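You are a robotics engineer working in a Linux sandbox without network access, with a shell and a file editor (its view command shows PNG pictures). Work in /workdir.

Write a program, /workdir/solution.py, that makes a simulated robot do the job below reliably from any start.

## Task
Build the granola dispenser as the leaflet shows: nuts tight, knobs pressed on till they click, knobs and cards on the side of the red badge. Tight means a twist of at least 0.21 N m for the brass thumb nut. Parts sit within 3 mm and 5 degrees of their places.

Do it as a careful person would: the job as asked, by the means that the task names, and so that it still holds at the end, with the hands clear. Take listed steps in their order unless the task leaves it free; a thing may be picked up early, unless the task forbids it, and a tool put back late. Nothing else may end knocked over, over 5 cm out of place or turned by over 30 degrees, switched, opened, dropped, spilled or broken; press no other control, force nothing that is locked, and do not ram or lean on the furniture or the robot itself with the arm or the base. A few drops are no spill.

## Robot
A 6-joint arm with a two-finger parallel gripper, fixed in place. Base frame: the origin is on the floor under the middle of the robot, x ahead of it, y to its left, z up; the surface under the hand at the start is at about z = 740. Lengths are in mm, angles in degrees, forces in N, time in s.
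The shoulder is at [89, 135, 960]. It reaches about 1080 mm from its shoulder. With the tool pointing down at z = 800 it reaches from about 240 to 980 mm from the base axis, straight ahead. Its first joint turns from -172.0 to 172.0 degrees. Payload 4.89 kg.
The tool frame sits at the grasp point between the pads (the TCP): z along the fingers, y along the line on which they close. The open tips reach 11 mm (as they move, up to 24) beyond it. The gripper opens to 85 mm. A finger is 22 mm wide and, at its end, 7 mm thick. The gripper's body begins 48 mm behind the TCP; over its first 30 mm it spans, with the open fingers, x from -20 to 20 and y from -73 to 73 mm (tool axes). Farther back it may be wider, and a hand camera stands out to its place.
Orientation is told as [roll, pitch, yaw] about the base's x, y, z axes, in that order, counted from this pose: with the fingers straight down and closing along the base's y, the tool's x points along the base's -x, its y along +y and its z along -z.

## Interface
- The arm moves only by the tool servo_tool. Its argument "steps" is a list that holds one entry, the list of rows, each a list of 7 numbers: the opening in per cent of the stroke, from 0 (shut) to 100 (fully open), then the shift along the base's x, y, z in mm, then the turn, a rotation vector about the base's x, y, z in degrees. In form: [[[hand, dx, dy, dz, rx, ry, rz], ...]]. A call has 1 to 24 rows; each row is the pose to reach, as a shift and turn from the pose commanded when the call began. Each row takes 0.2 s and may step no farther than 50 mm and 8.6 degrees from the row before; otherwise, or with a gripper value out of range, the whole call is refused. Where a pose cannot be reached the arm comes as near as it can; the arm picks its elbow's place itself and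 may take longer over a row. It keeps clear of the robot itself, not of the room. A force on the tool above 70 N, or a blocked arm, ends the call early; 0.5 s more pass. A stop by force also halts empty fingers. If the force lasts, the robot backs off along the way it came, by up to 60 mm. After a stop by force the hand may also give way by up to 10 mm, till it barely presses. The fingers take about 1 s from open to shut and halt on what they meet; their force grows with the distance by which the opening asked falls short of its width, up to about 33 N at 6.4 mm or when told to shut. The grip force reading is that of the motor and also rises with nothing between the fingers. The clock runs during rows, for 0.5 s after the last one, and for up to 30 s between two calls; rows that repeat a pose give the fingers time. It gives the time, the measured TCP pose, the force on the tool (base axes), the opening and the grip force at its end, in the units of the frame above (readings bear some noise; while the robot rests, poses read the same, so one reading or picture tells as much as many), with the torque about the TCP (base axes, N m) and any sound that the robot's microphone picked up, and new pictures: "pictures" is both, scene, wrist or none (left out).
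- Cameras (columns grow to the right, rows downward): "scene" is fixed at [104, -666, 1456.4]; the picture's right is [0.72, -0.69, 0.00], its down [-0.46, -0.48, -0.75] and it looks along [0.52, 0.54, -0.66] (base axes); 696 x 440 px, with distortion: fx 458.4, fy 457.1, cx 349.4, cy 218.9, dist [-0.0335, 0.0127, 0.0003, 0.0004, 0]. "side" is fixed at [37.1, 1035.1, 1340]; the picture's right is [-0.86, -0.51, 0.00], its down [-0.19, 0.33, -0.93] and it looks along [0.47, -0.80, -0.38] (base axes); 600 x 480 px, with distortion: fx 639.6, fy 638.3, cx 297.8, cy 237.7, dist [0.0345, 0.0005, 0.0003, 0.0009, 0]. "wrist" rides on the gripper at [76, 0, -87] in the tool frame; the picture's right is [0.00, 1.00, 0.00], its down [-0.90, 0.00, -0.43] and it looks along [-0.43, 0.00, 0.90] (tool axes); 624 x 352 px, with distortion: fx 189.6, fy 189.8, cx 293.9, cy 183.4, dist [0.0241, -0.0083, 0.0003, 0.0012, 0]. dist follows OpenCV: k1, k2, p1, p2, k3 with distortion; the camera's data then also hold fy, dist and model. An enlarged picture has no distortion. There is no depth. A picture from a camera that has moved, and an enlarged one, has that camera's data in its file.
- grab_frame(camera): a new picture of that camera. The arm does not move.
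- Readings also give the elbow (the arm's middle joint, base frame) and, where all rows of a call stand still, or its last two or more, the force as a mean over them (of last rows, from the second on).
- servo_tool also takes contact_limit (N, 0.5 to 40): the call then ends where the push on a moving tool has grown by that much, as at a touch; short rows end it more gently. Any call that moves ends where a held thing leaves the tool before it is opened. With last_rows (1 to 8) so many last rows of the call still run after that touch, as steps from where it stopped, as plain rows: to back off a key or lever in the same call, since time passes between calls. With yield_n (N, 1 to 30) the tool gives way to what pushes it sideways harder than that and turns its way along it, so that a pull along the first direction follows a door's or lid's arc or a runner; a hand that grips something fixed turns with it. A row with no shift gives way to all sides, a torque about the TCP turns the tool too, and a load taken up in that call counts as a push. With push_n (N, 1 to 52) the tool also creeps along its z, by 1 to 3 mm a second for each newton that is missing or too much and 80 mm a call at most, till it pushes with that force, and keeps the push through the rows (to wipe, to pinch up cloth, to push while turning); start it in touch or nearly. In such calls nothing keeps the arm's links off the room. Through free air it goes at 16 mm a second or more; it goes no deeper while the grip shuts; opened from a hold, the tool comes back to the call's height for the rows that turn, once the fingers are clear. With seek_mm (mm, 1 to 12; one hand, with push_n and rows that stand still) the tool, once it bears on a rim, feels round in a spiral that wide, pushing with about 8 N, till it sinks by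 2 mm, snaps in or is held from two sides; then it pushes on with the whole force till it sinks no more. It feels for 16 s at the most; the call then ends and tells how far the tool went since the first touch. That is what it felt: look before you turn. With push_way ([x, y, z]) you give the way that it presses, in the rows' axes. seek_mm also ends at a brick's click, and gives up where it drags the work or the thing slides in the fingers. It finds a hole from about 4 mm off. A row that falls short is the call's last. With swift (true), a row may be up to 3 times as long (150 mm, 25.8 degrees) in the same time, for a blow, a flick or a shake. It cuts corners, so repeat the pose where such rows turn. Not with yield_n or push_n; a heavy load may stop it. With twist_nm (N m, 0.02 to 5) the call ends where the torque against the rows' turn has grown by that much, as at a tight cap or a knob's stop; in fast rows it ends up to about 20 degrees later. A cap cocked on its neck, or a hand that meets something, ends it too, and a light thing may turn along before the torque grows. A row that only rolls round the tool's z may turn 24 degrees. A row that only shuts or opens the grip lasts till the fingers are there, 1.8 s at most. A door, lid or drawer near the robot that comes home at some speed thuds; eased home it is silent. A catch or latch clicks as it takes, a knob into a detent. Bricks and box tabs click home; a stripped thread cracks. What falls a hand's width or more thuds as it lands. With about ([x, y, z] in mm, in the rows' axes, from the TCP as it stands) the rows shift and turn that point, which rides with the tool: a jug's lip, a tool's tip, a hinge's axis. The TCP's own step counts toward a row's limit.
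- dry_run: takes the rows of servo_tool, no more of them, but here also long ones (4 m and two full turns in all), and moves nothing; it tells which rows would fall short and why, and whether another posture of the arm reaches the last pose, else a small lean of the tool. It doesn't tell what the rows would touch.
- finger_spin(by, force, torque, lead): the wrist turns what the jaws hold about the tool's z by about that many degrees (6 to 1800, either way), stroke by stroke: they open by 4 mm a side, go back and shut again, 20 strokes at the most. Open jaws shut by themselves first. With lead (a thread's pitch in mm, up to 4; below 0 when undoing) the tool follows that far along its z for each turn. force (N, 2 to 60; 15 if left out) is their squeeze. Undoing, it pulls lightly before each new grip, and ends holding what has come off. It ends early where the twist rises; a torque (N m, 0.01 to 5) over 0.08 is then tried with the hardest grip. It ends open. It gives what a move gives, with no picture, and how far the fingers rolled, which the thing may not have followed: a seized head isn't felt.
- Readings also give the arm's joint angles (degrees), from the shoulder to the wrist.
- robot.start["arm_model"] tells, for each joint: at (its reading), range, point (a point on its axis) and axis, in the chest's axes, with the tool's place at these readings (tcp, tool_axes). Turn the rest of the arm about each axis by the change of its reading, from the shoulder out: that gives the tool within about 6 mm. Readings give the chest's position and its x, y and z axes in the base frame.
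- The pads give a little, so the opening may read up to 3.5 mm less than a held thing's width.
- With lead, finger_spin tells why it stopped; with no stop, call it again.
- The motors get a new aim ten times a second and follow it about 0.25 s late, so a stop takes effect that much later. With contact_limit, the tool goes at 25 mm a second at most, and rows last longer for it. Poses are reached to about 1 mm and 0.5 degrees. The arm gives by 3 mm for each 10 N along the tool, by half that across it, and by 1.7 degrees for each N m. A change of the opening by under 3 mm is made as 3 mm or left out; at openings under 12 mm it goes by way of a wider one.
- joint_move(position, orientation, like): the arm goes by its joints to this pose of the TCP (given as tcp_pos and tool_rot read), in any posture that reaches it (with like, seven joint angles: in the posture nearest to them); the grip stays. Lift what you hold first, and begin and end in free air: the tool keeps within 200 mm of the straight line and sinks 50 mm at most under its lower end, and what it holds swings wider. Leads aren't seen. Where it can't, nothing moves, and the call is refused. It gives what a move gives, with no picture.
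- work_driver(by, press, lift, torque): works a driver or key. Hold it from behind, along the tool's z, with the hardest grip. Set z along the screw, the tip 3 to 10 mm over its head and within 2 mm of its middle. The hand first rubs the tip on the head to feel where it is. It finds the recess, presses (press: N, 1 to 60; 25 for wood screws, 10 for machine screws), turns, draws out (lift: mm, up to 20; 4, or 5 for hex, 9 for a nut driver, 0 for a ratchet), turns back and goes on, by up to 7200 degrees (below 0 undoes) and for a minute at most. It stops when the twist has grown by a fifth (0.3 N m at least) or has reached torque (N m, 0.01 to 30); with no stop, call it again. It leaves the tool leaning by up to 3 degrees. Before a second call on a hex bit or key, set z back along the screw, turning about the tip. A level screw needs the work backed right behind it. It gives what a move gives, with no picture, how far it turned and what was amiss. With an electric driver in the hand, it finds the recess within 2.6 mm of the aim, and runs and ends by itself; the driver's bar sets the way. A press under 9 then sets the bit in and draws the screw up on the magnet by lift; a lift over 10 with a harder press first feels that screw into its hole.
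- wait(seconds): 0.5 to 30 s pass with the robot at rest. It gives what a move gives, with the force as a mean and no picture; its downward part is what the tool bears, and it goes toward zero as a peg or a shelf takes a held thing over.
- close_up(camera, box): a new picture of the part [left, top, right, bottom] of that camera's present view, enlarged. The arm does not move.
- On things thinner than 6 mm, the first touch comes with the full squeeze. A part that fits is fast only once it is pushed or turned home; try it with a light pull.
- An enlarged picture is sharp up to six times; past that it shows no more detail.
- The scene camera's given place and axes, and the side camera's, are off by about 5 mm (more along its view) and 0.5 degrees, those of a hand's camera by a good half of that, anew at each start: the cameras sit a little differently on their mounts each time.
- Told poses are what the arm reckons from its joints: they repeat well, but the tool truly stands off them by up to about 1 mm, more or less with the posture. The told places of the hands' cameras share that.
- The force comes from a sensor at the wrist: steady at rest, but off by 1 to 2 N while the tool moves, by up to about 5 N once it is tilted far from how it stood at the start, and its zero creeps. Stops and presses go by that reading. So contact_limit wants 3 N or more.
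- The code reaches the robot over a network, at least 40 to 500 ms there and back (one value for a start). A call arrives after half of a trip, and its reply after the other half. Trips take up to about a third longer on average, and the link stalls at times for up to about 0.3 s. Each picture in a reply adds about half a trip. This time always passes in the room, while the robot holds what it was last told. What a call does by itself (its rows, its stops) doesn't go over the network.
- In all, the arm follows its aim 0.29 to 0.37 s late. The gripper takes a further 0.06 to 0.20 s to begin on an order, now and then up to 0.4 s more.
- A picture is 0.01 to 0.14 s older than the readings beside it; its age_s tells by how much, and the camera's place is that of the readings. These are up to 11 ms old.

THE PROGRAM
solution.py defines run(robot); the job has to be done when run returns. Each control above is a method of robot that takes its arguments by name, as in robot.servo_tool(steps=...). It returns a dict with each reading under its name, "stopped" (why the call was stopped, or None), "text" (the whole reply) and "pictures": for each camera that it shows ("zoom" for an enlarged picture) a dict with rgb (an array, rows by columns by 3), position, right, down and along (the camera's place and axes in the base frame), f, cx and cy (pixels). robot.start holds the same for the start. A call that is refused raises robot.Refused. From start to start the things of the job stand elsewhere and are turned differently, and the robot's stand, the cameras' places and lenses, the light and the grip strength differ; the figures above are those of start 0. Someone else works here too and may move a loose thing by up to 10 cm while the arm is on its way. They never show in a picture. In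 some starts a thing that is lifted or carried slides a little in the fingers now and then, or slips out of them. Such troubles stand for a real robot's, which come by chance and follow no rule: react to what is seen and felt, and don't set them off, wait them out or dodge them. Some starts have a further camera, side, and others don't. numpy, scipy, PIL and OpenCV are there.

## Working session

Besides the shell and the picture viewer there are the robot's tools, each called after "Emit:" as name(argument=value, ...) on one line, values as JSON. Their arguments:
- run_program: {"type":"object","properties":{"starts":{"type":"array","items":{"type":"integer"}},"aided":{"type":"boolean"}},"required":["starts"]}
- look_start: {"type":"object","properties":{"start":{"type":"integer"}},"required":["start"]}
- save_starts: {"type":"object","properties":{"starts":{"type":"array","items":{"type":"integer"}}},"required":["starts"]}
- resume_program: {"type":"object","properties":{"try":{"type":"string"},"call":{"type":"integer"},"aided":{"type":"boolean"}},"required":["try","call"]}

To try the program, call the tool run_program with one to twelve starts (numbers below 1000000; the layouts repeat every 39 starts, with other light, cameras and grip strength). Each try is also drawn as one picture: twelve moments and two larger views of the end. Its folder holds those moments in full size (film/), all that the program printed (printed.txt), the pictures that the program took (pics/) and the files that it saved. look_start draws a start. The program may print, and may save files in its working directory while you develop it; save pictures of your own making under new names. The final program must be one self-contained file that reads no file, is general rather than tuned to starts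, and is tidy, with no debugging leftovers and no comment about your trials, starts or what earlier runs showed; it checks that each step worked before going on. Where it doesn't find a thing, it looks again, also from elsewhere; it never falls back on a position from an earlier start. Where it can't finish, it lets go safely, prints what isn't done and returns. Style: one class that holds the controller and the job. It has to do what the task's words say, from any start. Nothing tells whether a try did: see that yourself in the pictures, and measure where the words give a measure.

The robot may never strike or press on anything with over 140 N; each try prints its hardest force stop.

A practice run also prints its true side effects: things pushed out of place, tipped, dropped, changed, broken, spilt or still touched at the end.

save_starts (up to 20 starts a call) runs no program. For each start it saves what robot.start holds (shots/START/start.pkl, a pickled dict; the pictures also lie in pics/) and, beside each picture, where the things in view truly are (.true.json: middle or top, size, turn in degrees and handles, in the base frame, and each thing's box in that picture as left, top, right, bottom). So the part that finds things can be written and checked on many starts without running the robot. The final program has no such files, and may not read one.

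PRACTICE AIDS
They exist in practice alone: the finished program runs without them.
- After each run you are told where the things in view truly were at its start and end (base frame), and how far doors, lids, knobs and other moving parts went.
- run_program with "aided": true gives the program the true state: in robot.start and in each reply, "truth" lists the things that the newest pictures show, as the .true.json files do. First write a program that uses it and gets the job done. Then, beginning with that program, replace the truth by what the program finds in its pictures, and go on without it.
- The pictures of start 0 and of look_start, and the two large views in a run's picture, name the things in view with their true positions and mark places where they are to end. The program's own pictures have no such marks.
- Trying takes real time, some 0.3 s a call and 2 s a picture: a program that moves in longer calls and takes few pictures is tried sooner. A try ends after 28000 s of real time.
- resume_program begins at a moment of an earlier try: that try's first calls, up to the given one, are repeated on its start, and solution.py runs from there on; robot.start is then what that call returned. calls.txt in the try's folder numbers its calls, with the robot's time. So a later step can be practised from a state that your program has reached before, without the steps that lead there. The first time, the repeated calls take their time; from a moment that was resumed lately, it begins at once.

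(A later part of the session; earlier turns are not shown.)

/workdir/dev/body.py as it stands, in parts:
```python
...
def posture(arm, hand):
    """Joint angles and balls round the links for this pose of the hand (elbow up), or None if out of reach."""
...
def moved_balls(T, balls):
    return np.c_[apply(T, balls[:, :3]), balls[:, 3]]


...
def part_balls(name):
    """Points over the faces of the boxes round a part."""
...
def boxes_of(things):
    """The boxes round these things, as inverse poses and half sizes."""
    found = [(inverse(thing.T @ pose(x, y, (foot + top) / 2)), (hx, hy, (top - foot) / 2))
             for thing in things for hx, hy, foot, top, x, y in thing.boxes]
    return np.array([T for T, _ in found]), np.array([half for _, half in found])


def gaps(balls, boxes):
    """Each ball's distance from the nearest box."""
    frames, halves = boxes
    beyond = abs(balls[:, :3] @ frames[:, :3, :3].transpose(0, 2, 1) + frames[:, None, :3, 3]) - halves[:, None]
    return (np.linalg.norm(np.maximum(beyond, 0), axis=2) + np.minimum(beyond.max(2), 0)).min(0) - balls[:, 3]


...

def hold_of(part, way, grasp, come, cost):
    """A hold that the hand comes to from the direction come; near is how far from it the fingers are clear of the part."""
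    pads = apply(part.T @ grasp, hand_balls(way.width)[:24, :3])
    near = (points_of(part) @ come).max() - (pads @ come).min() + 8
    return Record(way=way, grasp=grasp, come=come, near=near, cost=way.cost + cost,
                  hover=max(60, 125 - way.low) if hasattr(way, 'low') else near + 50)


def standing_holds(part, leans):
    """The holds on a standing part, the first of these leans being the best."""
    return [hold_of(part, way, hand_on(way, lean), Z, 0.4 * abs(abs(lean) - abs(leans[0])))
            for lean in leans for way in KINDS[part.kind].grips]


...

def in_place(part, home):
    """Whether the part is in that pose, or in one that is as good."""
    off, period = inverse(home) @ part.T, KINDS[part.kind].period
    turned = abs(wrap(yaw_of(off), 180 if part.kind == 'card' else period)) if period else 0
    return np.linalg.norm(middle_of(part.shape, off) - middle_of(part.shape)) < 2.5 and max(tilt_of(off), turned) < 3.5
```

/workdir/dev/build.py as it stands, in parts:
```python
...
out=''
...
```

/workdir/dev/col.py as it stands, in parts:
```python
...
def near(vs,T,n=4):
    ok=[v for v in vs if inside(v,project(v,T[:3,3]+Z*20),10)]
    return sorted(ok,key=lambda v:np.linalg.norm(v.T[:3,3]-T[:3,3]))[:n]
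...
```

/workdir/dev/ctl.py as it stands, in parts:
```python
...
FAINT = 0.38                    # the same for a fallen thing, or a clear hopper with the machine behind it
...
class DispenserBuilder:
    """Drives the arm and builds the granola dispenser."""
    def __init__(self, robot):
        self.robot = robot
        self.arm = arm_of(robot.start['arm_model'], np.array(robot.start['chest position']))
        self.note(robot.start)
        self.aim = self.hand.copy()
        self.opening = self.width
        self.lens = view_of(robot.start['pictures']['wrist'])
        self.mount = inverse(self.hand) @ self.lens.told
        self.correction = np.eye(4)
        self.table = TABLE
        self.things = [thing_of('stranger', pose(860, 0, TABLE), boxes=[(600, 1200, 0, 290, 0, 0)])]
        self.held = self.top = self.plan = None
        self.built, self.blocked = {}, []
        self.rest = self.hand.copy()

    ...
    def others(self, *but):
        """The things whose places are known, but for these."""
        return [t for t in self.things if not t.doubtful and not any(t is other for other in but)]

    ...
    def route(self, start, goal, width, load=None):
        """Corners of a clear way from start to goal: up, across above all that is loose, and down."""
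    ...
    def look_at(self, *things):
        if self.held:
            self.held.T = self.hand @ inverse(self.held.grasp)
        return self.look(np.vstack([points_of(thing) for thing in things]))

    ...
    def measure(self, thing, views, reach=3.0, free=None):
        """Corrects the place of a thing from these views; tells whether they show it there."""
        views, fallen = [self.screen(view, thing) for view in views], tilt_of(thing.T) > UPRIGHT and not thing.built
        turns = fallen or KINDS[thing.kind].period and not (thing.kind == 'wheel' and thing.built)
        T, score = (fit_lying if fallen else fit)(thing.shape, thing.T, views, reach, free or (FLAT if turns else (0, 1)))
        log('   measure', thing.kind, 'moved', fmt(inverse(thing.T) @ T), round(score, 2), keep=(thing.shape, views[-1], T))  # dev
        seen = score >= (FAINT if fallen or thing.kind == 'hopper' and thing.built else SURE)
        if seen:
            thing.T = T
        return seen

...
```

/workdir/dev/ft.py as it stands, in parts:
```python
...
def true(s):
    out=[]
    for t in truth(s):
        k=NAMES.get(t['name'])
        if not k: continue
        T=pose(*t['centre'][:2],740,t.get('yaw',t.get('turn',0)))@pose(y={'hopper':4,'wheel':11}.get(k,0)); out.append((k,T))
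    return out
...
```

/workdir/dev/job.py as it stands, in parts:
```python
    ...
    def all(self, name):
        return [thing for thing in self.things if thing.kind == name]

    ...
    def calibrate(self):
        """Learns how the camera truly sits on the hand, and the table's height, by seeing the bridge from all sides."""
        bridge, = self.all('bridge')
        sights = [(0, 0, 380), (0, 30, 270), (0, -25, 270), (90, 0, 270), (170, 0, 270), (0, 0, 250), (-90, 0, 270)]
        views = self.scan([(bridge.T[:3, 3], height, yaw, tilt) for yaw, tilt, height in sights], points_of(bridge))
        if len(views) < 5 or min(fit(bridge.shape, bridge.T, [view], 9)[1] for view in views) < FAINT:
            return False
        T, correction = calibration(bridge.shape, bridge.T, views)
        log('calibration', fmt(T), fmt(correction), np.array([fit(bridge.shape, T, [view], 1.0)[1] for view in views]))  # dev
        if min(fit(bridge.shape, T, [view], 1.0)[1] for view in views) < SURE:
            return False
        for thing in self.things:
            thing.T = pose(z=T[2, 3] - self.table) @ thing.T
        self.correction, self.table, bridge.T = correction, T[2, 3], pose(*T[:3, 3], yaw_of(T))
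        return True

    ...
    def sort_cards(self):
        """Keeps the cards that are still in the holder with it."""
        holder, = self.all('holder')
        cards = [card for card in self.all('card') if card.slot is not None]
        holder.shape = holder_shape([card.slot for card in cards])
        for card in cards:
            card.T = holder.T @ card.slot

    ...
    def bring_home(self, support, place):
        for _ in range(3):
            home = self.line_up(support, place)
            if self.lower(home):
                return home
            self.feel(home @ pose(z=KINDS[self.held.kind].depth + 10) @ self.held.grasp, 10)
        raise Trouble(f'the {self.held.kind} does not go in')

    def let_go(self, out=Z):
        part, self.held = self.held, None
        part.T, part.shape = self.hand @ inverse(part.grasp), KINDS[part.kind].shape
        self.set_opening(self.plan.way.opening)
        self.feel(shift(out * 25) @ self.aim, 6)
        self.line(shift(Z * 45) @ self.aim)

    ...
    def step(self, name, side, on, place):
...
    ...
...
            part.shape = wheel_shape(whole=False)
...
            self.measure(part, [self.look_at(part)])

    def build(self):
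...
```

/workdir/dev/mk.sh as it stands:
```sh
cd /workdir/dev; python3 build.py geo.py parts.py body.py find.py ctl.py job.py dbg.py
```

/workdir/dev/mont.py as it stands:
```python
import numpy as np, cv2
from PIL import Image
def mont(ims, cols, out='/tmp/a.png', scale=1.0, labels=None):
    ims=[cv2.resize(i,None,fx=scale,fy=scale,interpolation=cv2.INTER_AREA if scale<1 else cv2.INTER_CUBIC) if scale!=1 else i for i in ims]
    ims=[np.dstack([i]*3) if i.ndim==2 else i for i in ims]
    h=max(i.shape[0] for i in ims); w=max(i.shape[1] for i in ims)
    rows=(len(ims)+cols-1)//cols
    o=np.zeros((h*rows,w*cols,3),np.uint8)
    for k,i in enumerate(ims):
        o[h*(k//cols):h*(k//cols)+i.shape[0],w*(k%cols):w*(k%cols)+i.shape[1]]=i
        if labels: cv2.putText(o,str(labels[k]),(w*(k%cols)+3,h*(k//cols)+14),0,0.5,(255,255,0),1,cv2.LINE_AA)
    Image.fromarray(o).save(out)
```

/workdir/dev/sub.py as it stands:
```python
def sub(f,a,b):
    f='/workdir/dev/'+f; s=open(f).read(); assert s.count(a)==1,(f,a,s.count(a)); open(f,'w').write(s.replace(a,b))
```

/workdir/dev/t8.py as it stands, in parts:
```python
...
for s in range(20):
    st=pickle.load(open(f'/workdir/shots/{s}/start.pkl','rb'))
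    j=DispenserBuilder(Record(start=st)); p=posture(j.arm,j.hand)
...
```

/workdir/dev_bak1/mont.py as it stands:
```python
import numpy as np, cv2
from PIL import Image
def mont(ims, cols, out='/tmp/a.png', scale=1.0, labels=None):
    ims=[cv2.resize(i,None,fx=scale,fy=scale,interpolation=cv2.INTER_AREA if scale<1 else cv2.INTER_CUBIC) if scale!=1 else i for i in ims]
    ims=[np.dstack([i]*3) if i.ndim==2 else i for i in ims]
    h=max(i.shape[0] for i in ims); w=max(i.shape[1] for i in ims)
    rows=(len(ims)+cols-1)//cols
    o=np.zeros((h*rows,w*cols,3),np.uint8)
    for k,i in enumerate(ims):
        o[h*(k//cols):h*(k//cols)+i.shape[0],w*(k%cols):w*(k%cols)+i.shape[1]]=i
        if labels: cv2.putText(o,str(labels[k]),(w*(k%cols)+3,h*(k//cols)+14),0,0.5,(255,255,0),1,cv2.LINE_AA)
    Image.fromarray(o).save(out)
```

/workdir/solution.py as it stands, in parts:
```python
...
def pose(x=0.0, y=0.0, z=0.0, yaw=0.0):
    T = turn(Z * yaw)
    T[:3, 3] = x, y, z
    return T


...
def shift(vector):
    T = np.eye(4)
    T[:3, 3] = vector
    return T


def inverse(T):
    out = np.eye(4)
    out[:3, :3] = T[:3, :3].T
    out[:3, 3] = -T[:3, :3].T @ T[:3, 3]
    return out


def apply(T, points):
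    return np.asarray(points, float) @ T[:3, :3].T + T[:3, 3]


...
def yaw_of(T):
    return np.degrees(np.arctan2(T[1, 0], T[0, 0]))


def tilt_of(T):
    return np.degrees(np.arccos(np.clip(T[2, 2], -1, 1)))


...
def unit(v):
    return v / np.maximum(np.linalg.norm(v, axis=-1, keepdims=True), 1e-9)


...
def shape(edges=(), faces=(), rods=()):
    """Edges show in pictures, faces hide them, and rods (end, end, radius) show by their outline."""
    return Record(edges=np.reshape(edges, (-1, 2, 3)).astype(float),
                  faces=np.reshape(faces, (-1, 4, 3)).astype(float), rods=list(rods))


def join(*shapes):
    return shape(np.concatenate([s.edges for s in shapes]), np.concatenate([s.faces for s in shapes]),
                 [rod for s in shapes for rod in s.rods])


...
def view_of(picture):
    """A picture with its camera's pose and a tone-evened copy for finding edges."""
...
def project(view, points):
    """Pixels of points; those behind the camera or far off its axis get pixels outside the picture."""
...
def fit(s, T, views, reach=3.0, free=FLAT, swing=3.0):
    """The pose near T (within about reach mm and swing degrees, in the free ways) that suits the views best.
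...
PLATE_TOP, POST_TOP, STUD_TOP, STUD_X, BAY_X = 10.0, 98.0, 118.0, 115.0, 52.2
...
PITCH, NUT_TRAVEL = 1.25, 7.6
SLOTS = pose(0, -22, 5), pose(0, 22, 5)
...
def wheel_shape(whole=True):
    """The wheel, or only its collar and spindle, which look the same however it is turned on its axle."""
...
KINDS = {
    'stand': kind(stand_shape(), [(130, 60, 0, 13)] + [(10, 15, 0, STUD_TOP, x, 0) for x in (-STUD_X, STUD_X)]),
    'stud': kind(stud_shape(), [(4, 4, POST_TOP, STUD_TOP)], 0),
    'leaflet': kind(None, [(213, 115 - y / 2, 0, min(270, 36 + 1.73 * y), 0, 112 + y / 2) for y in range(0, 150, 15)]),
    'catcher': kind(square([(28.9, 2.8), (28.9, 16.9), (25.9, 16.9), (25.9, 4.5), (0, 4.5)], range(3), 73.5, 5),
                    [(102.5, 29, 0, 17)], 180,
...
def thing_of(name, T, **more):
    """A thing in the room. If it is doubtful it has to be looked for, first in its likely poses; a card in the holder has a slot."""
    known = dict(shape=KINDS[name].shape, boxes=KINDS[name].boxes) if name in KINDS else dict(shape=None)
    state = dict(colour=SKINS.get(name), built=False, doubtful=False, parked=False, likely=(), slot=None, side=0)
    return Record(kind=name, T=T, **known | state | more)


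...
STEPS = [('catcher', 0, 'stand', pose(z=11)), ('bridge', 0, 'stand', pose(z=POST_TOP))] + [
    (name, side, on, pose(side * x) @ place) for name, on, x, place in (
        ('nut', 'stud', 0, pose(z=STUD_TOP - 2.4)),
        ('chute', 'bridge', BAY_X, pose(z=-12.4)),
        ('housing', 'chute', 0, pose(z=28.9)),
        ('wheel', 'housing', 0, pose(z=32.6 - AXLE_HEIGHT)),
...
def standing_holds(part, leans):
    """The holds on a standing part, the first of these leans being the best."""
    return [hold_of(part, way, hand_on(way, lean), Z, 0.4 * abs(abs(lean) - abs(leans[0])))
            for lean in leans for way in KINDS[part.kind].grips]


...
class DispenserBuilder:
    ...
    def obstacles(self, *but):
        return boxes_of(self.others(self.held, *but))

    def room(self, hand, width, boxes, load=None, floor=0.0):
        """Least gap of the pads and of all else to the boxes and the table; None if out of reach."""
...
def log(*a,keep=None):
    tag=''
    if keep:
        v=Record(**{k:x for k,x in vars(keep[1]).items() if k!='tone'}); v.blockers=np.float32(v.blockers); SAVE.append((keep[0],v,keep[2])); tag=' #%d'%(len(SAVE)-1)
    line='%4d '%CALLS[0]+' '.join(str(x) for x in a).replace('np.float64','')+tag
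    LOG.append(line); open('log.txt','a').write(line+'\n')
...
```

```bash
                if score < 0.45: log('   neighbour', other.kind, round(score, 2))  # dev
                moved += [other] * bool(score < 0.33)
        for other in moved:
            other.doubtful, other.likely = True, [other.T]
        for other in moved:
            if not any(self.confirm(other, guess) for guess in self.guesses(other, views)):
                other.doubtful = False
        if not any(self.confirm(thing, guess) for guess in self.guesses(thing, views)):
            raise Trouble(f'the {thing.kind} is not to be found')

    # ------------------------------------------------------------ choosing holds

    def comfort(self, hands, width, boxes):
        """A cost for standing at these poses that grows as things come near; infinite if one can't be taken."""
        rooms = []
        for hand in hands:
            rooms.append(self.room(hand, width, boxes))
            if rooms[-1] is None or min(rooms[-1]) < 0:
                return np.inf
        joints = np.array([posture(self.arm, hand).joints for hand in hands])
        return (max(0, 10 - min(room[1] for room in rooms)) + 2 * max(0, 3 - min(room[0] for room in rooms))
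                + max(0, 28 - joints[:, 2].min()) / 3 + abs(joints[0, 5]) / 50)

    def choose(self, part, holds, goals, way_in):
        """The best of these holds with the best of its goals, which the part comes to from way_in; None if none will do."""
        boxes, best, least = self.obstacles(part), None, np.inf
        for hold in sorted(holds, key=lambda hold: hold.cost):
            pick, cost = part.T @ hold.grasp, hold.cost
            if cost < least - 1 and part is not self.held:
                cost += self.comfort([shift(hold.come * d) @ pick for d in (0, 30, 60, hold.hover)], hold.way.opening, boxes)
                cost += 30 * sum(abs(pick - T)[:3, 3].max() < 10 and abs(pick[:3, 1] @ T[:3, 1]) > 0.9 for T in self.blocked)
            for goal, more in goals(hold) if cost < least - 1 else ():
                put = goal @ hold.grasp
                total = cost + more + tilt_of(put) / 10
                if total < least - 1:
                    total += self.comfort([put, shift(way_in) @ put, shift(Z * 70) @ put], hold.way.opening - 2, boxes)
                    if total < least:
                        best, least = Record(**vars(hold), goal=goal, total=total), total
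        return best

    def plan_building(self, part, home):
        """A plan to take the part straight to its place; a fallen part has none unless it is a card, which can't stand."""
        if part.kind == 'card' and part.slot is None:
            holds = lying_holds(part)
        else:
            leans = {'nut': (0,), 'knob': (45, 40, 50, 35, 55, -45, 30, 60)}.get(part.kind, LEANS)
            holds = standing_holds(part, leans) if tilt_of(part.T) < UPRIGHT else []
        return self.choose(part, holds, lambda hold: seats(part, home, hold.grasp), home[:3, 2] * (KINDS[part.kind].depth + 25))

    def plan_parking(self, part, holds):
        """A plan to set the part down on a roomy spot of the table, as nearly upright as may be."""
        cells, places = plan_points(self.corner, PLAN_SIZE), []
        free = self.top & ~covered(self.others(part), self.corner, PLAN_SIZE, 0)
        merit = (np.minimum(CELL * cv2.distanceTransform(np.uint8(free), cv2.DIST_L2, 3), 60 + abs(part_balls(part.kind)[:, :2]).max() * 2)
                 - np.maximum(0, abs(np.linalg.norm((cells - self.arm.root)[..., :2], axis=2) - 560) - 130) / 3
                 - np.linalg.norm(cells - part.T[:3, 3], axis=2) / 30)
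        for _ in range(3):
            places.append(cells.reshape(-1, 3)[merit.argmax()])
            merit[np.linalg.norm(cells - places[-1], axis=2) < 60] = -np.inf
        boxes = self.obstacles(part)

        def goals(hold):
            return ((T, cost) for T, cost in parkings(part, places, hold) if gaps(moved_balls(T, part_balls(part.kind)), boxes).min() > 8)
        return self.choose(part, holds, goals, Z * 30)

    # ------------------------------------------------------------ picking up

    def sighted(self, thing, reach):
        """Corrects the thing's place from a new picture; tells whether it is there and faces as was thought."""
        view = self.look_at(thing)
        if not self.measure(thing, [view], reach):
            return False
        self.sort_cards()
        if thing.kind == 'hopper' and tilt_of(thing.T) < UPRIGHT:
            before, thing.T = thing.T, facing('hopper', thing.T, [view])[0]
            return abs(wrap(yaw_of(thing.T) - yaw_of(before))) < 45
        return True

    def take(self, part, plan):
        """Takes the part up as planned."""
        log('TAKE', part.kind, fmt(part.T), 'lean %.0f -> %.0f' % (tilt_of(part.T @ plan.grasp), tilt_of(plan.goal @ plan.grasp)), 'to tilt %.0f' % tilt_of(plan.goal), plan.goal[:2, 3], 'cost %.1f' % plan.total, 'width', plan.way.width, 't', self.reply['t'])  # dev
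        self.plan, mark = plan, part if part.slot is None else self.all('holder')[0]

        def off(distance):
            return shift(plan.come * distance) @ part.T @ plan.grasp

        self.travel(off(plan.hover), plan.way.opening)
        if self.sighted(mark, 7):
            self.line(off(plan.hover))
            if not self.feel(off(plan.near), 5) and self.sighted(mark, 2.5):
                self.line(off(plan.near))
                if not self.feel(off(0), 5) and self.grip(part, plan.way):
                    self.feel(shift(Z * (KINDS[part.kind].depth * (part.kind == 'card') + 12)) @ self.aim, 15)
                    self.line(shift(Z * 30) @ self.aim, 12)
                    return
            self.blocked.append(off(0))
            self.set_opening(plan.way.opening)
            self.line(shift(plan.come * (plan.hover - (self.aim - off(0))[:3, 3] @ plan.come)) @ self.aim)
        mark.doubtful, mark.likely = True, ()
        raise Trouble(f'the {part.kind} could not be picked up')

    def grip(self, part, way):
        """Shuts the fingers on the part and notes how it sits in them; tells whether they have it."""
        card, squeezed = part.kind == 'card', part.kind == 'seal' and way.width > 20
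        if card and way.width > 20 and self.feel(shift(Z * -4) @ self.aim, 3):
            self.line(shift(Z * 0.9) @ self.aim)
        self.set_opening(way.width - 7 if squeezed else 0)
        log('   grip', self.width, self.reply['finger_force'], self.force)  # dev
        if squeezed:
            part.shape = placed(part.shape, way.T @ np.diag([1, self.width / way.width, 1, 1]) @ inverse(way.T))
        elif not -3.6 < self.width - way.width < 1.6 or self.width < 1:
            return False
        view = self.look_at(part)
        self.measure(part, [view], 2.5, (1,) if part.slot is not None else None)
        part.likely, part.slot = [self.plan.goal] * (part.kind != 'knob') + [part.T] * card, None
        part.grasp, part.width, self.held = inverse(part.T) @ view.hand, self.width, part
        log('   grasp off plan', fmt(inverse(self.plan.grasp) @ part.grasp))  # dev
        part.look = self.seen_in_hand(view, inverse(part.grasp), 1.5)[0]
        self.sort_cards()
        return True

    def seen_in_hand(self, view, guess, reach):
        """The held part's pose in the hand's frame as this view shows it, and how well it shows it."""
        pads = pose(z=8 - tip_reach(self.width))
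        form = placed(self.held.shape, inverse(pads) @ guess)
        view.blockers = apply(view.hand, view.fingers)
        moved, score = fit(form, view.hand @ pads, [view], reach, (0, 1, 2, 4) if reach < 3 else (0, 2, 4), 1.5 * reach)
        seen = inverse(view.hand) @ moved @ inverse(pads) @ guess
        log('   in hand', fmt(inverse(view.hand @ pads) @ moved), round(score, 2), keep=(self.held.shape, view, view.hand @ seen))  # dev
        return seen, score

    def keep_hold(self, view):
        """Makes sure that the held part is still in the fingers, and follows it if it has slid there."""
        part = self.held
        there = abs(self.width - part.width) < 1.5
        if there and not (part.kind == 'card' and part.width < 20):
            seen, score = self.seen_in_hand(view, part.look, 1.5)
            if score < SURE + 0.1:
                wide = self.seen_in_hand(view, self.seen_in_hand(view, part.look, 9)[0], 1.5)
                seen, score = wide if wide[1] > score + 0.05 else (seen, score)
            if score >= SURE - 0.1:
                part.grasp, part.look = part.grasp @ part.look @ inverse(seen), seen
            there = score >= SURE - 0.1 or part.kind != 'seal'
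        part.T = view.hand @ inverse(part.grasp)
        if not there:
            part.doubtful, part.shape, self.held = True, KINDS[part.kind].shape, None
            raise Trouble(f'the {part.kind} slipped out of the fingers')

    # ------------------------------------------------------------ putting down

    def line_up(self, support, place):
        """Brings the held part to 4 mm before its way in; returns its pose when home."""
        part, out = self.held, (support.T @ place)[:3, 2]
        depth, measured = KINDS[part.kind].depth, support.kind in ('stand', 'wheel')
        over = shift(out * (depth + 30)) @ support.T @ place @ part.grasp
        aside = shift(unit(over[:3, 0] * (1, 1, 0)) * 45) @ over
        room = self.room(aside, self.width, self.obstacles(), moved_balls(inverse(part.grasp), part_balls(part.kind)))
        self.travel(aside if not measured and room and min(room) > 8 else over)
        view = self.look_at(part, support)
        self.keep_hold(view)
        if not measured:
            self.measure(support, [view])
        back = shift(support.T[:3, 1] * 4 * (part.kind == 'lid'))
        self.line(back @ shift(out * (depth + 30)) @ support.T @ place @ part.grasp, 15)
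        self.feel(back @ shift(out * (depth + 4)) @ support.T @ place @ part.grasp)
        self.keep_hold(self.look_at(part))
        return support.T @ place

    def offset_from(self, home):
        """Where the held part is, in the frame of its pose when home."""
        return (inverse(home) @ self.hand @ inverse(self.held.grasp))[:3, 3]

    def lower(self, home):
        """Feels the held part's way in, following slopes and trying round where it meets a rim; tells whether it is in."""
        part, out = self.held, home[:3, 2]
        depth = KINDS[part.kind].depth
        past = {'card': -0.5, 'knob': 7}.get(part.kind, 2.5)
        enough = {'card': 12, 'knob': 7}.get(part.kind, np.clip(0.4 * depth, 1.3, 3.5))
        clear = depth + 3
        for probe in SLIT_PROBES if part.kind == 'card' else PROBES:
            self.line(home @ shift(probe + Z * clear) @ part.grasp, 3)
            free = self.force
            for _ in range(4):
                self.feel(home @ shift(probe - Z * past) @ part.grasp)
                log('   short', self.offset_from(home), (self.force - free) @ home[:3, :3])  # dev
                if self.offset_from(home)[2] < enough:
                    return True
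                push = (self.force - free) @ home[:3, :3] * (1, 1, 0)
                if np.linalg.norm(push) < 1.2:
                    break
                probe = probe + 0.5 * unit(push)
                self.servo([shift(home[:3, :3] @ unit(push) * 0.5) @ self.aim])
            clear = min(clear, self.offset_from(home)[2] + 3 + 3 * (part.kind == 'knob'))
            self.feel(shift(out * 3) @ self.aim, 10)
        return False

    def bring_home(self, support, place):
        for _ in range(3):
            home = self.line_up(support, place)
            if self.lower(home):
                return home
            self.feel(home @ pose(z=KINDS[self.held.kind].depth + 10) @ self.held.grasp, 10)
        raise Trouble(f'the {self.held.kind} does not go in')

    def let_go(self, out=Z):
        part, self.held = self.held, None
        part.T, part.shape = self.hand @ inverse(part.grasp), KINDS[part.kind].shape
        self.set_opening(self.plan.way.opening)
        self.feel(shift(out * 25) @ self.aim, 6)
        self.line(shift(Z * 45) @ self.aim)

    def put_down(self, goal):
        """Sets the held part down on the table in this pose; from a tilted one it topples and has to be found again."""
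        part = self.held
        self.travel(shift(Z * 30) @ goal @ part.grasp)
        self.keep_hold(self.look_at(part))
        self.line(shift(Z * 25) @ goal @ part.grasp)
        self.feel(shift(Z * -6) @ goal @ part.grasp, 3)
        part.doubtful, part.likely = tilt_of(goal) > UPRIGHT or part.kind == 'card', ()
        part.parked = not part.doubtful
        self.let_go()
        if part.parked:
            part.T = pose(*part.T[:2, 3], self.table, yaw_of(part.T))

    def seat(self, support, place):
        """Lowers the held part into its place, lets go and sees that it sits there."""
        part, home = self.held, self.bring_home(support, place)
        self.let_go()
        part.T, part.built = home, True
        if not self.measure(part, [self.look_at(part)]):
            part.T, part.built, part.doubtful = home, False, True
            raise Trouble(f'the {part.kind} is not seen in its place')

    def screw_on(self, support, place):
        """Sets the held nut on its stud and turns it tight."""
        nut, home, turned = self.held, self.bring_home(support, place), 0
        self.held = None
        for by in (240, 1000, 1000, 1000, 1000):
            turned += self.spin(by=by, torque=0.3, lead=PITCH)
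            tight = 'torque' in (self.reply['stopped'] or '')
            if tight:
                break
            self.feel(home @ pose(z=-min(NUT_TRAVEL, PITCH * turned / 360)) @ self.plan.grasp, 10)
        if tight and turned > 1500:
            self.line(shift(Z * 70) @ self.aim)
            return
        if tight:
            self.spin(by=-(turned + 300), lead=-PITCH)
            self.set_opening(self.plan.way.opening)
        nut.T, nut.doubtful = home, True
        self.line(shift(Z * 70) @ self.aim)
        raise Trouble('the nut did not run down its thread')

    def spin(self, **how):
        """Turns what is between the fingers; returns how far they rolled."""
        reply = self.note(self.robot.finger_spin(force=20, **how))
        log('   spin', self.hand[:3, 3], reply['fingers rolled'], reply['stopped'], reply['moment'])  # dev
        self.aim, self.opening = self.hand.copy(), max(self.width, 36)
        return reply['fingers rolled']

    def press_on(self, support, place):
        """Presses the held knob on its spindle till it clicks."""
        home = self.bring_home(support, place)
        for limit in (4, 6, 8, 10, None):
            if 'click' in self.reply['text']:
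                break
            if limit is None:
                self.feel(home @ pose(z=KNOB_DEPTH + 10) @ self.held.grasp, 15)
                raise Trouble('the knob did not click')
            self.feel(home @ pose(z=-7) @ self.held.grasp, limit)
            log('   short', self.offset_from(home), self.force)  # dev
        self.feel(home @ self.held.grasp, 5)
        log('   back', self.offset_from(home), self.force)  # dev
        self.let_go(self.hand[:3, 2])

    # ------------------------------------------------------------ the job

    def tidy_up(self):
        """Puts down what is still in the hand after some trouble, and finds what is missing."""
        if self.held:
            self.keep_hold(self.look_at(self.held))
            plan = self.plan_parking(self.held, [Record(way=self.plan.way, grasp=self.held.grasp, cost=0)])
            if plan is None:
                raise Trouble(f'no room to put the {self.held.kind} down')
            self.put_down(plan.goal)
        for thing in self.things:
            if thing.doubtful:
                self.look_for(thing)

    def make_way(self, part, home):
        """Stands the part up where there is room to take it, or else moves a loose part that is in the way."""
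        centre = home if part.parked else part.T
        near = [t for t in self.others(part) if t.kind in KIT and KINDS[t.kind].pinches and not t.built and apart(t.T, centre) < 220]
        for thing in [part] * (not part.parked) + sorted(near, key=lambda t: apart(t.T, centre) + 200 * t.parked):
            plan = self.plan_parking(thing, lying_holds(thing))
            if plan:
                self.take(thing, plan)
                self.put_down(plan.goal)
                return
        raise Trouble(f'the {part.kind} is out of reach')

    def step(self, name, side, on, place):
        """Does one step of the leaflet, or what is needed before it can be done."""
        support, stand = self.built.get((on, side)) or self.built[on, 0], self.built['stand', 0]
        home = support.T @ place
        parts = sorted((part for part in self.all(name) if not part.built and part.side != -side or not side),
                       key=lambda part: -side * (inverse(stand.T) @ part.T)[0, 3] - 1000 * (apart(part.T, home) < 60))
        part = parts[0]
        if name in ('nut', 'knob') or not in_place(part, home):
            part, plan = next(((part, plan) for part in parts for plan in [self.plan_building(part, home)] if plan), (part, None))
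            if plan is None:
                return self.make_way(part, home)
            spot = inverse(support.T) @ plan.goal
            if on == 'stand':
                self.locate_stand(yaw_of(plan.goal @ plan.grasp))
            if on == 'wheel':
                self.travel(plan.goal @ pose(z=KNOB_DEPTH + 4) @ plan.grasp, plan.way.opening)
                self.measure(support, [self.look_at(support)], 2.5, (0, 2))
                self.line(shift(Z * 40) @ self.aim @ pose(z=25))
            self.take(part, plan)
            {'nut': self.screw_on, 'knob': self.press_on}.get(name, self.seat)(support, spot)
        self.note_built(part, side, support.T @ place @ pose(z=-NUT_TRAVEL * (name == 'nut')))

    def note_built(self, part, side, home):
        """Notes that the part is in, and measures where it has come to sit, for the part that goes on it."""
        part.T, part.built, self.built[part.kind, side] = home, True, part
        if part.kind == 'wheel':
            part.shape = wheel_shape(whole=False)
        if part.kind in (on for _, _, on, _ in STEPS):
            self.measure(part, [self.look_at(part)])

    def build(self):
        """Goes through the leaflet, trying each step again after trouble."""
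        for name, side, on, place in STEPS:
            if (name, side) not in self.built: checkpoint(self, name, side)  # dev
            for _ in range(ATTEMPTS):
                if (name, side) not in self.built:
                    try:
                        self.tidy_up()
                        self.step(name, side, on, place)
                    except Trouble as trouble:
                        log('TROUBLE', trouble)  # dev
                        print(f'While fitting the {name}: {trouble}.')
            if (name, side) not in self.built:
                raise Trouble(f'the {name} could not be fitted')

    def withdraw(self):
        """Lets go of anything still held, after setting it on what is below, and takes the hand away."""
        if self.held:
            while not self.feel(shift(Z * -40) @ self.aim) and self.aim[2, 3] > self.table:
                continue
            self.let_go()
        self.travel(self.rest)

    def run(self):
        for stage in (lambda: (self.prepare(), self.build()), self.withdraw):
            try:
                stage()
            except (Trouble, self.robot.Refused) as trouble:
                print(f'Stopped: {trouble}.')
        undone = [f'{SIDES[side]}{name}' for name, side, _, _ in STEPS if (name, side) not in self.built]
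        print('Not done: ' + ', '.join(undone) + '.' if undone else 'The dispenser is built.')
E
python3 - <<'E'
from sub import sub
sub('geo.py','''returns both and the share of edges borne out."""''','''returns both."""''')
sub('geo.py','''        x, score = settle(stacked([e for e, _ in found])''','''        x, _ = settle(stacked([e for e, _ in found])''')
sub('geo.py','''    return T, correction, score''','''    return T, correction''')
sub('ctl.py','''LEANS = (''','''ATTEMPTS = 9
SIDES = {-1: 'left ', 0: '', 1: 'right '}
LEANS = (''')
sub('dbg.py','''                if not hasattr(t,'shape'): vars(t).update(vars(thing_of(t.kind,t.T))|vars(t))
''','''                old=vars(t); vars(t).update(vars(thing_of(t.kind,t.T))|old)
                if old.get('home'): t.built=True
                if t.kind in KIT and not t.built and t.kind!='holder' or t.kind=='card': t.shape=KINDS[t.kind].shape
            for t,side,c in zip(j.all('card'),(-1,1),(ORANGE,TEAL)): t.side,t.colour=side,c
            for k,v in dict(blocked=[],rest=pose(513,40,1083)).items(): vars(j).setdefault(k,v)
''')
sub('dbg.py',"else: j.build()","else: j.prepare=lambda:0; j.run()")
sub('dbg.py',"if k!='robot'}","if k not in('robot','prepare')}")
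sub('dbg.py',"""        print('built',sum(k[0] not in('stand','stud') for k in j.built),'of 20')
""","")
E
sh mk.sh; cd /workdir; python3 -c "import solution"; grep -h "heard" runs/024_start2/log.txt | cut -c1-120 | head -4
```

```text
 352    stop touch [-1.7  0.  -1.4] heard: snap
 380    stop touch [-3.2 -1.4 -1. ] heard: snap
```

```bash
cd /workdir/dev && python3 - <<'E'
from sub import sub
sub('job.py',"if 'click' in self.reply['text']:","if 'snap' in self.reply['text']:")
sub('job.py',"        if len(views) < 5 or min(fit(bridge.shape, bridge.T, [view], 9)[1] for view in views) < FAINT:","        if len(views) < 5:")
sub('job.py','''        """Lowers the held part into its place, lets go and sees that it sits there."""
        part, home = self.held, self.bring_home(support, place)
        self.let_go()
        part.T, part.built = home, True
        if not self.measure(part, [self.look_at(part)]):
            part.T, part.built, part.doubtful = home, False, True
            raise''','''        """Lowers the held part into its place, lets go and sees that it sits there."""
        part, home = self.held, self.bring_home(support, place)
        self.let_go()
        settle_in(part, home)
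        if not self.measure(part, [self.look_at(part)]):
            part.shape, part.built, part.doubtful = KINDS[part.kind].shape, False, True
            raise''')
s=open('job.py').read(); a=s.index("        self.note_built(part, side"); b=s.index("    def build(self)")
open('job.py','w').write(s[:a]+'''        if not part.built:
            settle_in(part, support.T @ place @ pose(z=-NUT_TRAVEL * (name == 'nut')))
        self.built[name, side] = part

'''+s[b:])
sub('body.py','''def in_place(''','''def settle_in(part, home):
    """Notes that the part is built in; a wheel may have turned on its axle."""
    part.T, part.built = home, True
    if part.kind == 'wheel':
        part.shape = wheel_shape(whole=False)


def in_place(''')
sub('body.py','''def hold_of(part, way, grasp, come, cost):
    """A hold that the hand comes to from the direction come; near is how far from it the fingers are clear of the part."""''','''def hold_of(part, way, grasp, come, cost, hover=None):
    """A hold that the hand comes to from the direction come: it looks from hover mm off, and is clear of the part at near."""''')
sub('body.py','''    return Record(way=way, grasp=grasp, come=come, near=near, cost=way.cost + cost,
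                  hover=max(60, 125 - way.low) if hasattr(way, 'low') else near + 50)''','''    return Record(way=way, grasp=grasp, come=come, near=near, hover=hover or near + 50, cost=way.cost + cost)''')
sub('body.py','''0.4 * abs(abs(lean) - abs(leans[0])))''','''0.4 * abs(abs(lean) - abs(leans[0])), max(60, 125 - way.low))''')
sub('ctl.py',"keep=(thing.shape, views[-1], T))","keep=views and (thing.shape, views[-1], T))")
E
sh mk.sh; cat > feas.py <<'E'
import sys,time; sys.path.insert(0,'/workdir')
from solution import *
W=pickle.load(open('/workdir/dev/world.pkl','rb'))
def one(s):
    things,top=W[s]
    st=pickle.load(open(f'/workdir/shots/{s}/start.pkl','rb'))
    j=DispenserBuilder(Record(start=st)); j.top=top
    j.things=[thing_of(t.kind,t.T,**({'boxes':t.boxes} if t.kind=='stranger' else {})) for t in things]+[thing_of('card',np.eye(4),slot=sl,side=sd) for sl,sd in zip(SLOTS,(-1,1))]; j.sort_cards()
    S,=j.all('stand'); j.built['stand',0]=S; out=[]; t0=time.time(); j.reply['t']=0
    def take(part,pl):
        j.plan=pl; j.cur=part
        r1=j.route(j.aim,shift(pl.come*pl.hover)@part.T@pl.grasp,pl.way.opening); j.held=part
        over=shift((pl.goal[:3,2] if part.kind=='knob' else Z)*(KINDS[part.kind].depth+30))@pl.goal@pl.grasp
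        r2=j.route(shift(Z*42)@part.T@pl.grasp,over,pl.way.width,moved_balls(inverse(pl.grasp),part_balls(part.kind))); j.held=None; j.aim=shift(Z*70)@pl.goal@pl.grasp; part.slot=None
        if pl.total>15+5*(part.kind=='knob') or r1 is None or r2 is None: out.append('%s:%.0f/%.0f%s%s'%(part.kind,tilt_of(part.T@pl.grasp),pl.total,'!1'*(r1 is None),'!2'*(r2 is None)))
    def put(goal): out.append('PARK %s(%d,%d)w%d'%(j.cur.kind,*j.cur.T[:2,3],j.plan.way.width)); j.cur.T=goal; j.cur.parked=True
    def locate(yaw):
        for sd in (-1,1): j.built['stud',sd]=thing_of('stud',S.T@pose(sd*STUD_X))
    j.take,j.put_down,j.locate_stand=take,put,locate
    j.seat=j.screw_on=j.press_on=j.travel=j.line=j.measure=j.look_at=lambda *a:None
    for name,side,on,place in STEPS:
        try:
            for _ in range(4):
                if (name,side) not in j.built: j.step(name,side,on,place)
            if (name,side) not in j.built: out.append('FAIL '+name); break
        except Trouble as e: out.append('FAIL '+str(e)); break
    return '%d %.0fs %s'%(s,time.time()-t0,' '.join(out))
from multiprocessing import Pool
with Pool(2) as p:
    for r in p.imap(one,[int(a) for a in sys.argv[1:]] or list(W)): print(r)
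E
OMP_NUM_THREADS=1 python3 feas.py 2>&1 | tail -22
```

```text
    if (name,side) not in j.built: j.step(name,side,on,place)
                                   ~~~~~~^^^^^^^^^^^^^^^^^^^^
  File "/workdir/solution.py", line 1747, in step
    return self.make_way(part, home)
           ~~~~~~~~~~~~~^^^^^^^^^^^^
  File "/workdir/solution.py", line 1730, in make_way
    plan = self.plan_parking(thing, lying_holds(thing))
  File "/workdir/solution.py", line 1488, in plan_parking
    free = self.top & ~covered(self.others(part), self.corner, PLAN_SIZE, 0)
           ~~~~~~~~~^~~~~~~~~~~~~~~~~~~~~~~~~~~~~~~~~~~~~~~~~~~~~~~~~~~~~~~~
ValueError: operands could not be broadcast together with shapes (342,720) (362,720) 
"""

The above exception was the direct cause of the following exception:

Traceback (most recent call last):
  File "/workdir/dev/feas.py", line 30, in <module>
    for r in p.imap(one,[int(a) for a in sys.argv[1:]] or list(W)): print(r)
             ~~~~~~^^^^^^^^^^^^^^^^^^^^^^^^^^^^^^^^^^^^^^^^^^^^^^^
ValueError: operands could not be broadcast together with shapes (342,720) (362,720) 
```

```bash
cd /workdir/dev && sed -i 's/j.top=top$/j.top=np.pad(top,((20,0),(0,0)))/' feas.py && OMP_NUM_THREADS=1 python3 feas.py 2>&1 | tail -22
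```

```text
0 5s chute:35/26
1 4s chute:25/17
2 4s lid:35/18
3 5s seal:0/19 PARK seal(818,-247)w58
4 6s PARK nut(930,298)w28 housing:25/15 seal:25/18
5 5s 
6 4s 
7 4s housing:35/20
8 5s 
9 6s knob:15/25 PARK knob(997,-168)w34
11 9s PARK housing(782,-363)w57 PARK wheel(807,-244)w16 PARK chute(692,-264)w58 PARK wheel(817,-197)w16 FAIL nut
17 7s PARK lid(698,-460)w23 PARK chute(567,-425)w58 PARK housing(721,-361)w57 PARK housing(697,-370)w57 FAIL nut
```

```bash
cd /workdir/dev && cat > t11.py <<'E'
import sys,time; sys.path.insert(0,'/workdir')
from solution import *
W=pickle.load(open('/workdir/dev/world.pkl','rb'))
ims=[]
for s in (11,17):
    things,top=W[s]
    st=pickle.load(open(f'/workdir/shots/{s}/start.pkl','rb'))
    j=DispenserBuilder(Record(start=st)); j.top=np.pad(top,((20,0),(0,0)))
    j.things=[thing_of(t.kind,t.T,**({'boxes':t.boxes} if t.kind=='stranger' else {})) for t in things]
    print([(t.kind,*t.T[:2,3].round().astype(int).tolist(),round(yaw_of(t.T))) for t in j.things if t.kind in('stand','nut','leaflet','stranger','knob','seal')])
    S,=j.all('stand')
    for n in j.all('nut'):
        print('pick',[j.room(n.T@h.grasp,42,j.obstacles(n)) for h in standing_holds(n,(0,))[::6]])
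    for sd in (-1,1):
        print('put',[j.room(S.T@pose(sd*115,0,116)@h.grasp,42,j.obstacles(n)) for h in standing_holds(n,(0,))[::6]])
    ims.append(st['pictures']['scene']['rgb'])
from mont import mont; mont(ims,2)
E
python3 t11.py | sed 's/np.float64//g; s/\(\.[0-9]\)[0-9]*/\1/g'
```

```text
[('seal', 751, -462, 42), ('stand', 656, -46, 90), ('seal', 693, 400, 3), ('knob', 893, -472, 0), ('knob', 897, 225, 0), ('nut', 874, -355, 0), ('nut', 711, -339, 0), ('leaflet', 510, -210, 92), ('stranger', 456, 761, 90), ('stranger', 704, 830, 90), ('stranger', 681, 641, 90), ('stranger', 811, 682, 0)]
pick [((6.9), (-42.6)), ((6.9), (-42.6)), ((6.9), (-42.6)), ((6.9), (-42.6))]
pick [((6.9), (6.4)), ((6.9), (-6.3)), ((6.9), (6.4)), ((6.9), (-6.3))]
put [((7.6), (18.8)), ((11.7), (21.5)), ((7.6), (18.8)), ((11.7), (21.5))]
put [((7.6), (18.8)), None, ((7.6), (18.8)), ((11.7), (21.5))]
[('seal', 476, -532, 86), ('stand', 603, -97, 90), ('seal', 710, 392, 17), ('nut', 676, -554, 0), ('knob', 856, -400, 0), ('knob', 767, 201, 0), ('nut', 715, -276, 0), ('leaflet', 425, -260, 89), ('stranger', 427, 722, 0), ('stranger', 661, 805, 90), ('stranger', 627, 555, 90), ('stranger', 636, 662, 90), ('stranger', 759, 631, 90)]
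pick [((6.9), (-29.2)), ((6.9), (-29.2)), ((6.9), (-29.2)), ((6.9), (-29.2))]
pick [((6.9), (-1.0)), ((6.9), (17.4)), ((6.9), (-1.0)), ((6.9), (17.4))]
put [((7.6), (18.8)), ((11.7), (21.5)), ((7.6), (18.8)), ((11.7), (21.5))]
put [((7.6), (18.8)), ((11.7), (21.5)), ((7.6), (18.8)), ((11.7), (21.5))]
```

```bash
cd /workdir/dev && cat >> t11.py <<'E'
    n=j.all('nut')[0]; h=n.T@standing_holds(n,(0,))[0].grasp; p=posture(j.arm,h); print(p.joints)
    for t in j.others(n):
        g=gaps(p.balls,boxes_of([t]))
        if g.min()<15: print(t.kind,g.min(),p.balls[g.argmin()])
E
python3 t11.py | tail -2; python3 -c "
import json,glob
d=json.load(open(glob.glob('/workdir/shots/11/pics/*scene*.true.json')[0])); print([x for x in (d if isinstance(d,list) else d['things']) if 'leaf' in str(x)])"
```

```text
[]  File "/workdir/dev/t11.py", line 18
    n=j.all('nut')[0]; h=n.T@standing_holds(n,(0,))[0].grasp; p=posture(j.arm,h); print(p.joints)
IndentationError: unexpected indent
```

View /tmp/a.png

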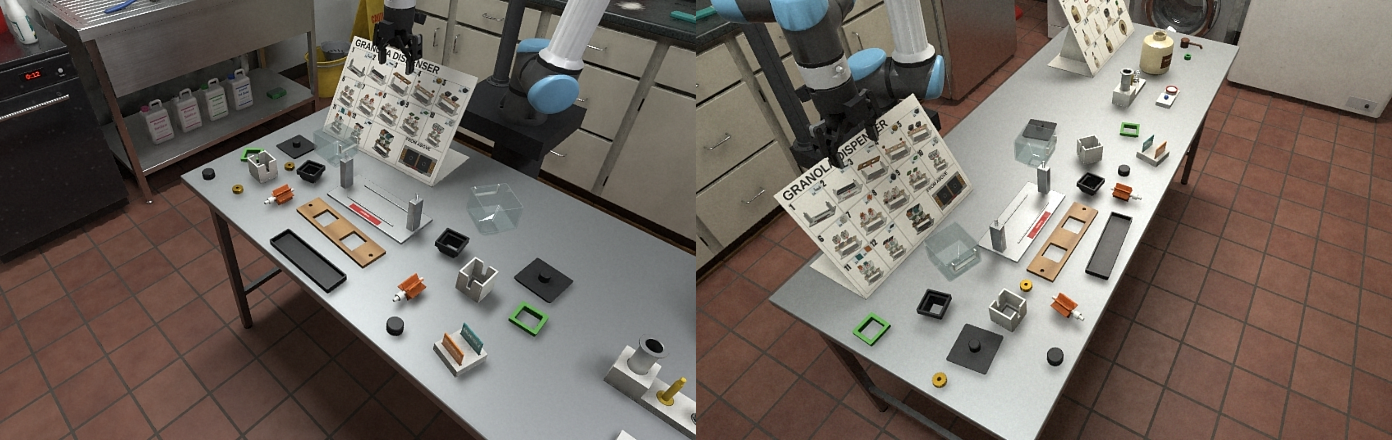

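```bash
cd /workdir/dev && python3 - <<'E'
L=open('t11.py').read().split('\n'); i=[k for k,l in enumerate(L) if l.startswith('from mont')][0]; L.append(L.pop(i)); open('t11.py','w').write('\n'.join(L))
E
python3 t11.py | grep -v "^p\|^\[(" ; grep -l -i leaflet /workdir/shots/11/pics/*.true.json | head -2; python3 -c "
import sys; sys.path.insert(0,'/workdir')
from solution import *
st=pickle.load(open('/workdir/shots/11/start.pkl','rb')); print(DispenserBuilder(Record(start=st)).arm)
print(st['arm_model'])"
```

```text
[-32.2   69.53  34.78 104.31  90.   -32.2 ]
leaflet -42.632516049768626 [ 299.86    7.05 1034.5    70.  ]
[-51.27  58.85  56.53 115.39  90.   -51.27]
leaflet -29.28289966902986 [ 240.39  -10.72 1033.37   70.  ]
namespace(root=array([ 60.1,  -0.1, 960.2]), upper=np.float64(424.96391156748336), fore=np.float64(391.9472144142029), aside=np.float64(133.82278), fore_aside=np.float64(6.961440000000005), wrist=np.float64(99.92769999999999), hand=np.float64(242.02546999999998), limits=array([[-170.,  170.],
       [ -95.,  112.],
       [   2.,  164.],
       [ -66.,  273.],
       [-170.,  170.],
       [-175.,  175.]]))
{'at': [-46.64, -8.42, 0.0, 117.64, 109.23, 90.08, -46.66], 'range': [[-170.0, 170.0], [-95.0, 112.0], [0.0, 0.0], [2.0, 164.0], [-66.0, 273.0], [-170.0, 170.0], [-175.0, 175.0]], 'point': [[60.0, 0.0, 0.0], [160.3, 94.8, 0.0], [160.3, 94.8, 0.0], [22.4, 50.0, 420.4], [276.5, -219.1, 291.4], [368.9, -131.9, 291.4], [437.4, -204.7, 191.4]], 'axis': [[0.0, 0.0, 1.0], [0.727, 0.6866, 0.0], [0.0, 0.0, 0.0], [0.727, 0.6866, 0.0], [-0.727, -0.6866, 0.0], [-0.6866, 0.727, -0.0003], [-0.0008, -0.0011, -1.0]], 'slides': [False, False, False, False, False, False, False], 'tcp': [437.3, -204.8, 49.4], 'tool_axes': [[-1.0, -0.0005, 0.0008], [-0.0005, 1.0, -0.0011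], [-0.0008, -0.0011, -1.0]]}
```

```bash
cd /workdir/dev && cat > t12.py <<'E'
import sys,time; sys.path.insert(0,'/workdir')
from solution import *
from mont import mont
W=pickle.load(open('/workdir/dev/world.pkl','rb')); ims=[]
for s in (11,17,0,1,2,4,5,6):
    things,top=W[s]; st=pickle.load(open(f'/workdir/shots/{s}/start.pkl','rb'))
    L=[t for t in things if t.kind=='leaflet'][0]
    for cam in ('scene','side'):
        if cam not in st['pictures']: continue
        v=view_of(st['pictures'][cam]); d=unit(v.T[:3,3]-L.T[:3,3])@L.T[:3,:3]
        if abs(d[0])<0.55: continue
        im=cv2.resize(v.rgb,None,fx=2,fy=2,interpolation=cv2.INTER_CUBIC)
        for x in (-213,213):
            p=project(v,apply(L.T,[(x,0,0),(x,150,260),(x,227,0)]))*2+.5
            for q in p: cv2.circle(im,tuple(int(a) for a in q),3,(255,0,255),-1)
        c=(project(v,apply(L.T,(0,100,100)))*2).astype(int); im=np.pad(im,((250,250),(250,250),(0,0)))[c[1]+30:c[1]+470,c[0]+30:c[0]+470]
        if im.shape[:2]==(440,440): ims.append(im)
mont(ims[:6],3)
E
python3 t12.py
```

```text
(no output)
```

View /tmp/a.png

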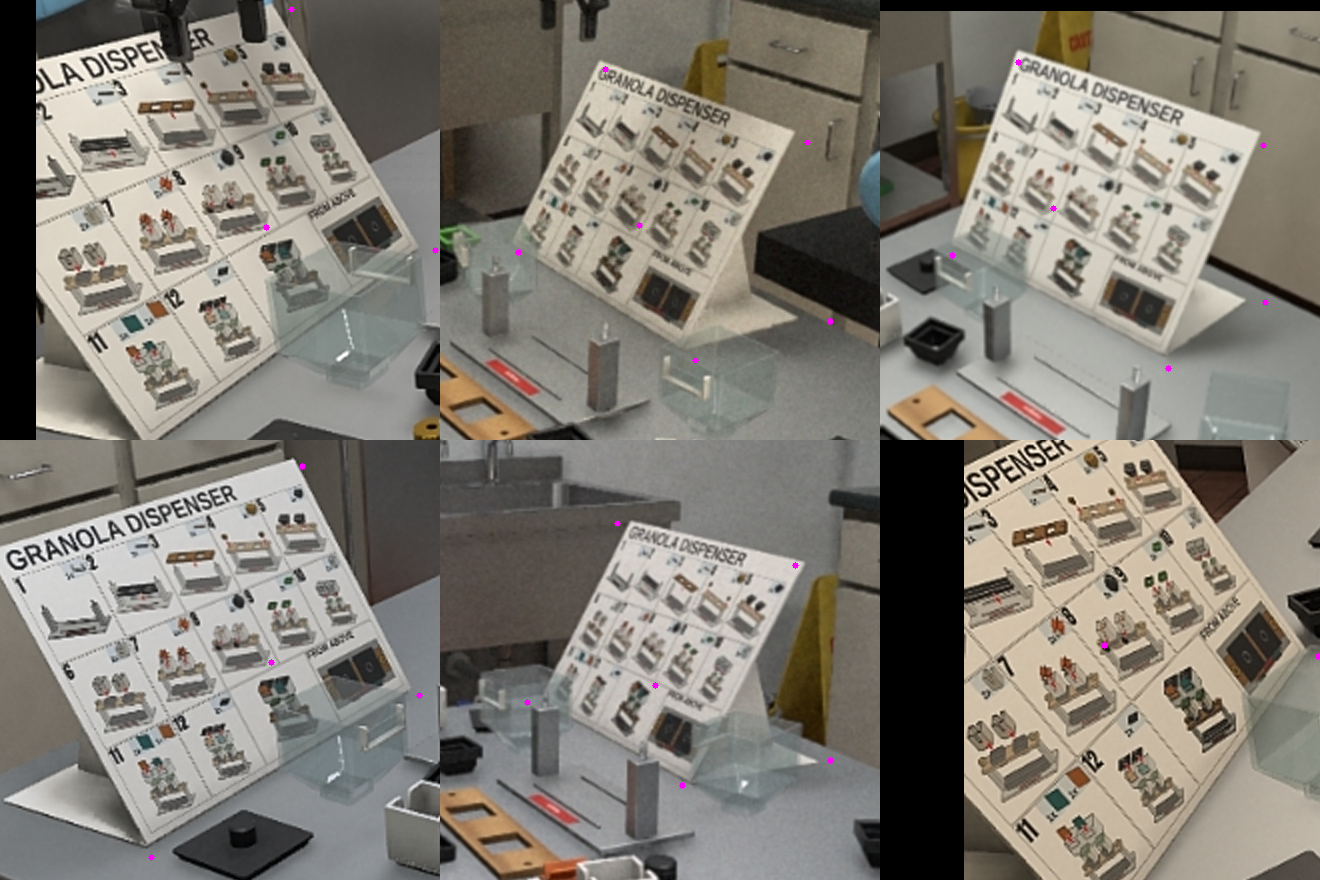

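```bash
cd /workdir/dev && ls /workdir/runs/*start11*/ /workdir/runs/*start17*/ | head -30; cat t5.py t3.py | head -40
```

```text
/workdir/runs/012_start11/:
calls.txt
film
film.png
pics
printed.txt
solution.py
survey.pkl

/workdir/runs/012_start17/:
calls.txt
film
film.png
pics
printed.txt
solution.py
survey.pkl
import re,sys,glob,numpy as np
from geo import *
np.set_printoptions(precision=1,suppress=True)
nums=lambda s:[float(x) for x in re.findall(r'-?\d+\.\d*(?:e-?\d+)?',s)]
for d in sorted(glob.glob('/workdir/runs/%s*'%sys.argv[1])):
    try: tr={int(l.split()[0]):nums(l.split('->')[1])[:6] for l in open(d+'/trace.txt')}
    except: continue
    out={}; 
    for l in open(d+'/log.txt'):
        m=re.match(r' *(\d+) +(.*)',l)
        if not m: continue
        c,t=int(m[1]),m[2]
        if t.startswith('STEP'): step=''.join(t.split()[1:3]); n=0
        if t.startswith('grasp off'): g=nums(t)
        if t.startswith('short') and 'knob' not in step:
            n+=1; v=np.array(nums(t)[:3]); yaw=tr[c][5]; h=apply(pose(yaw=-yaw),v); out[step]='%s%s y%d h(%.1f,%.1f) z%.1f gy%.1f'%(step[:4],'*%d'%n if n>1 else '',yaw,h[0],h[1],h[2],g[1])
    print(d[-8:],' | '.join(out.values()))
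import pickle
from body import *; from draw import *; from mont import mont
np.set_printoptions(precision=2,suppress=True)
S=pickle.load(open('../runs/014_start0/save.pkl','rb')); S0=pickle.load(open('../runs/013_start0/save.pkl','rb'))
T0=S0[0][2]; print(T0[:3,3],yaw_of(T0),S[5][2][:3,3],yaw_of(S[5][2]))
mont([overlay(S[5][1],[(KINDS['stand'].shape,T0)],scale=2,gam=1.6)[:520,400:1000],overlay(S0[0][1],[(KINDS['stand'].shape,T0)],scale=1.5,gam=1.6)],2)
```

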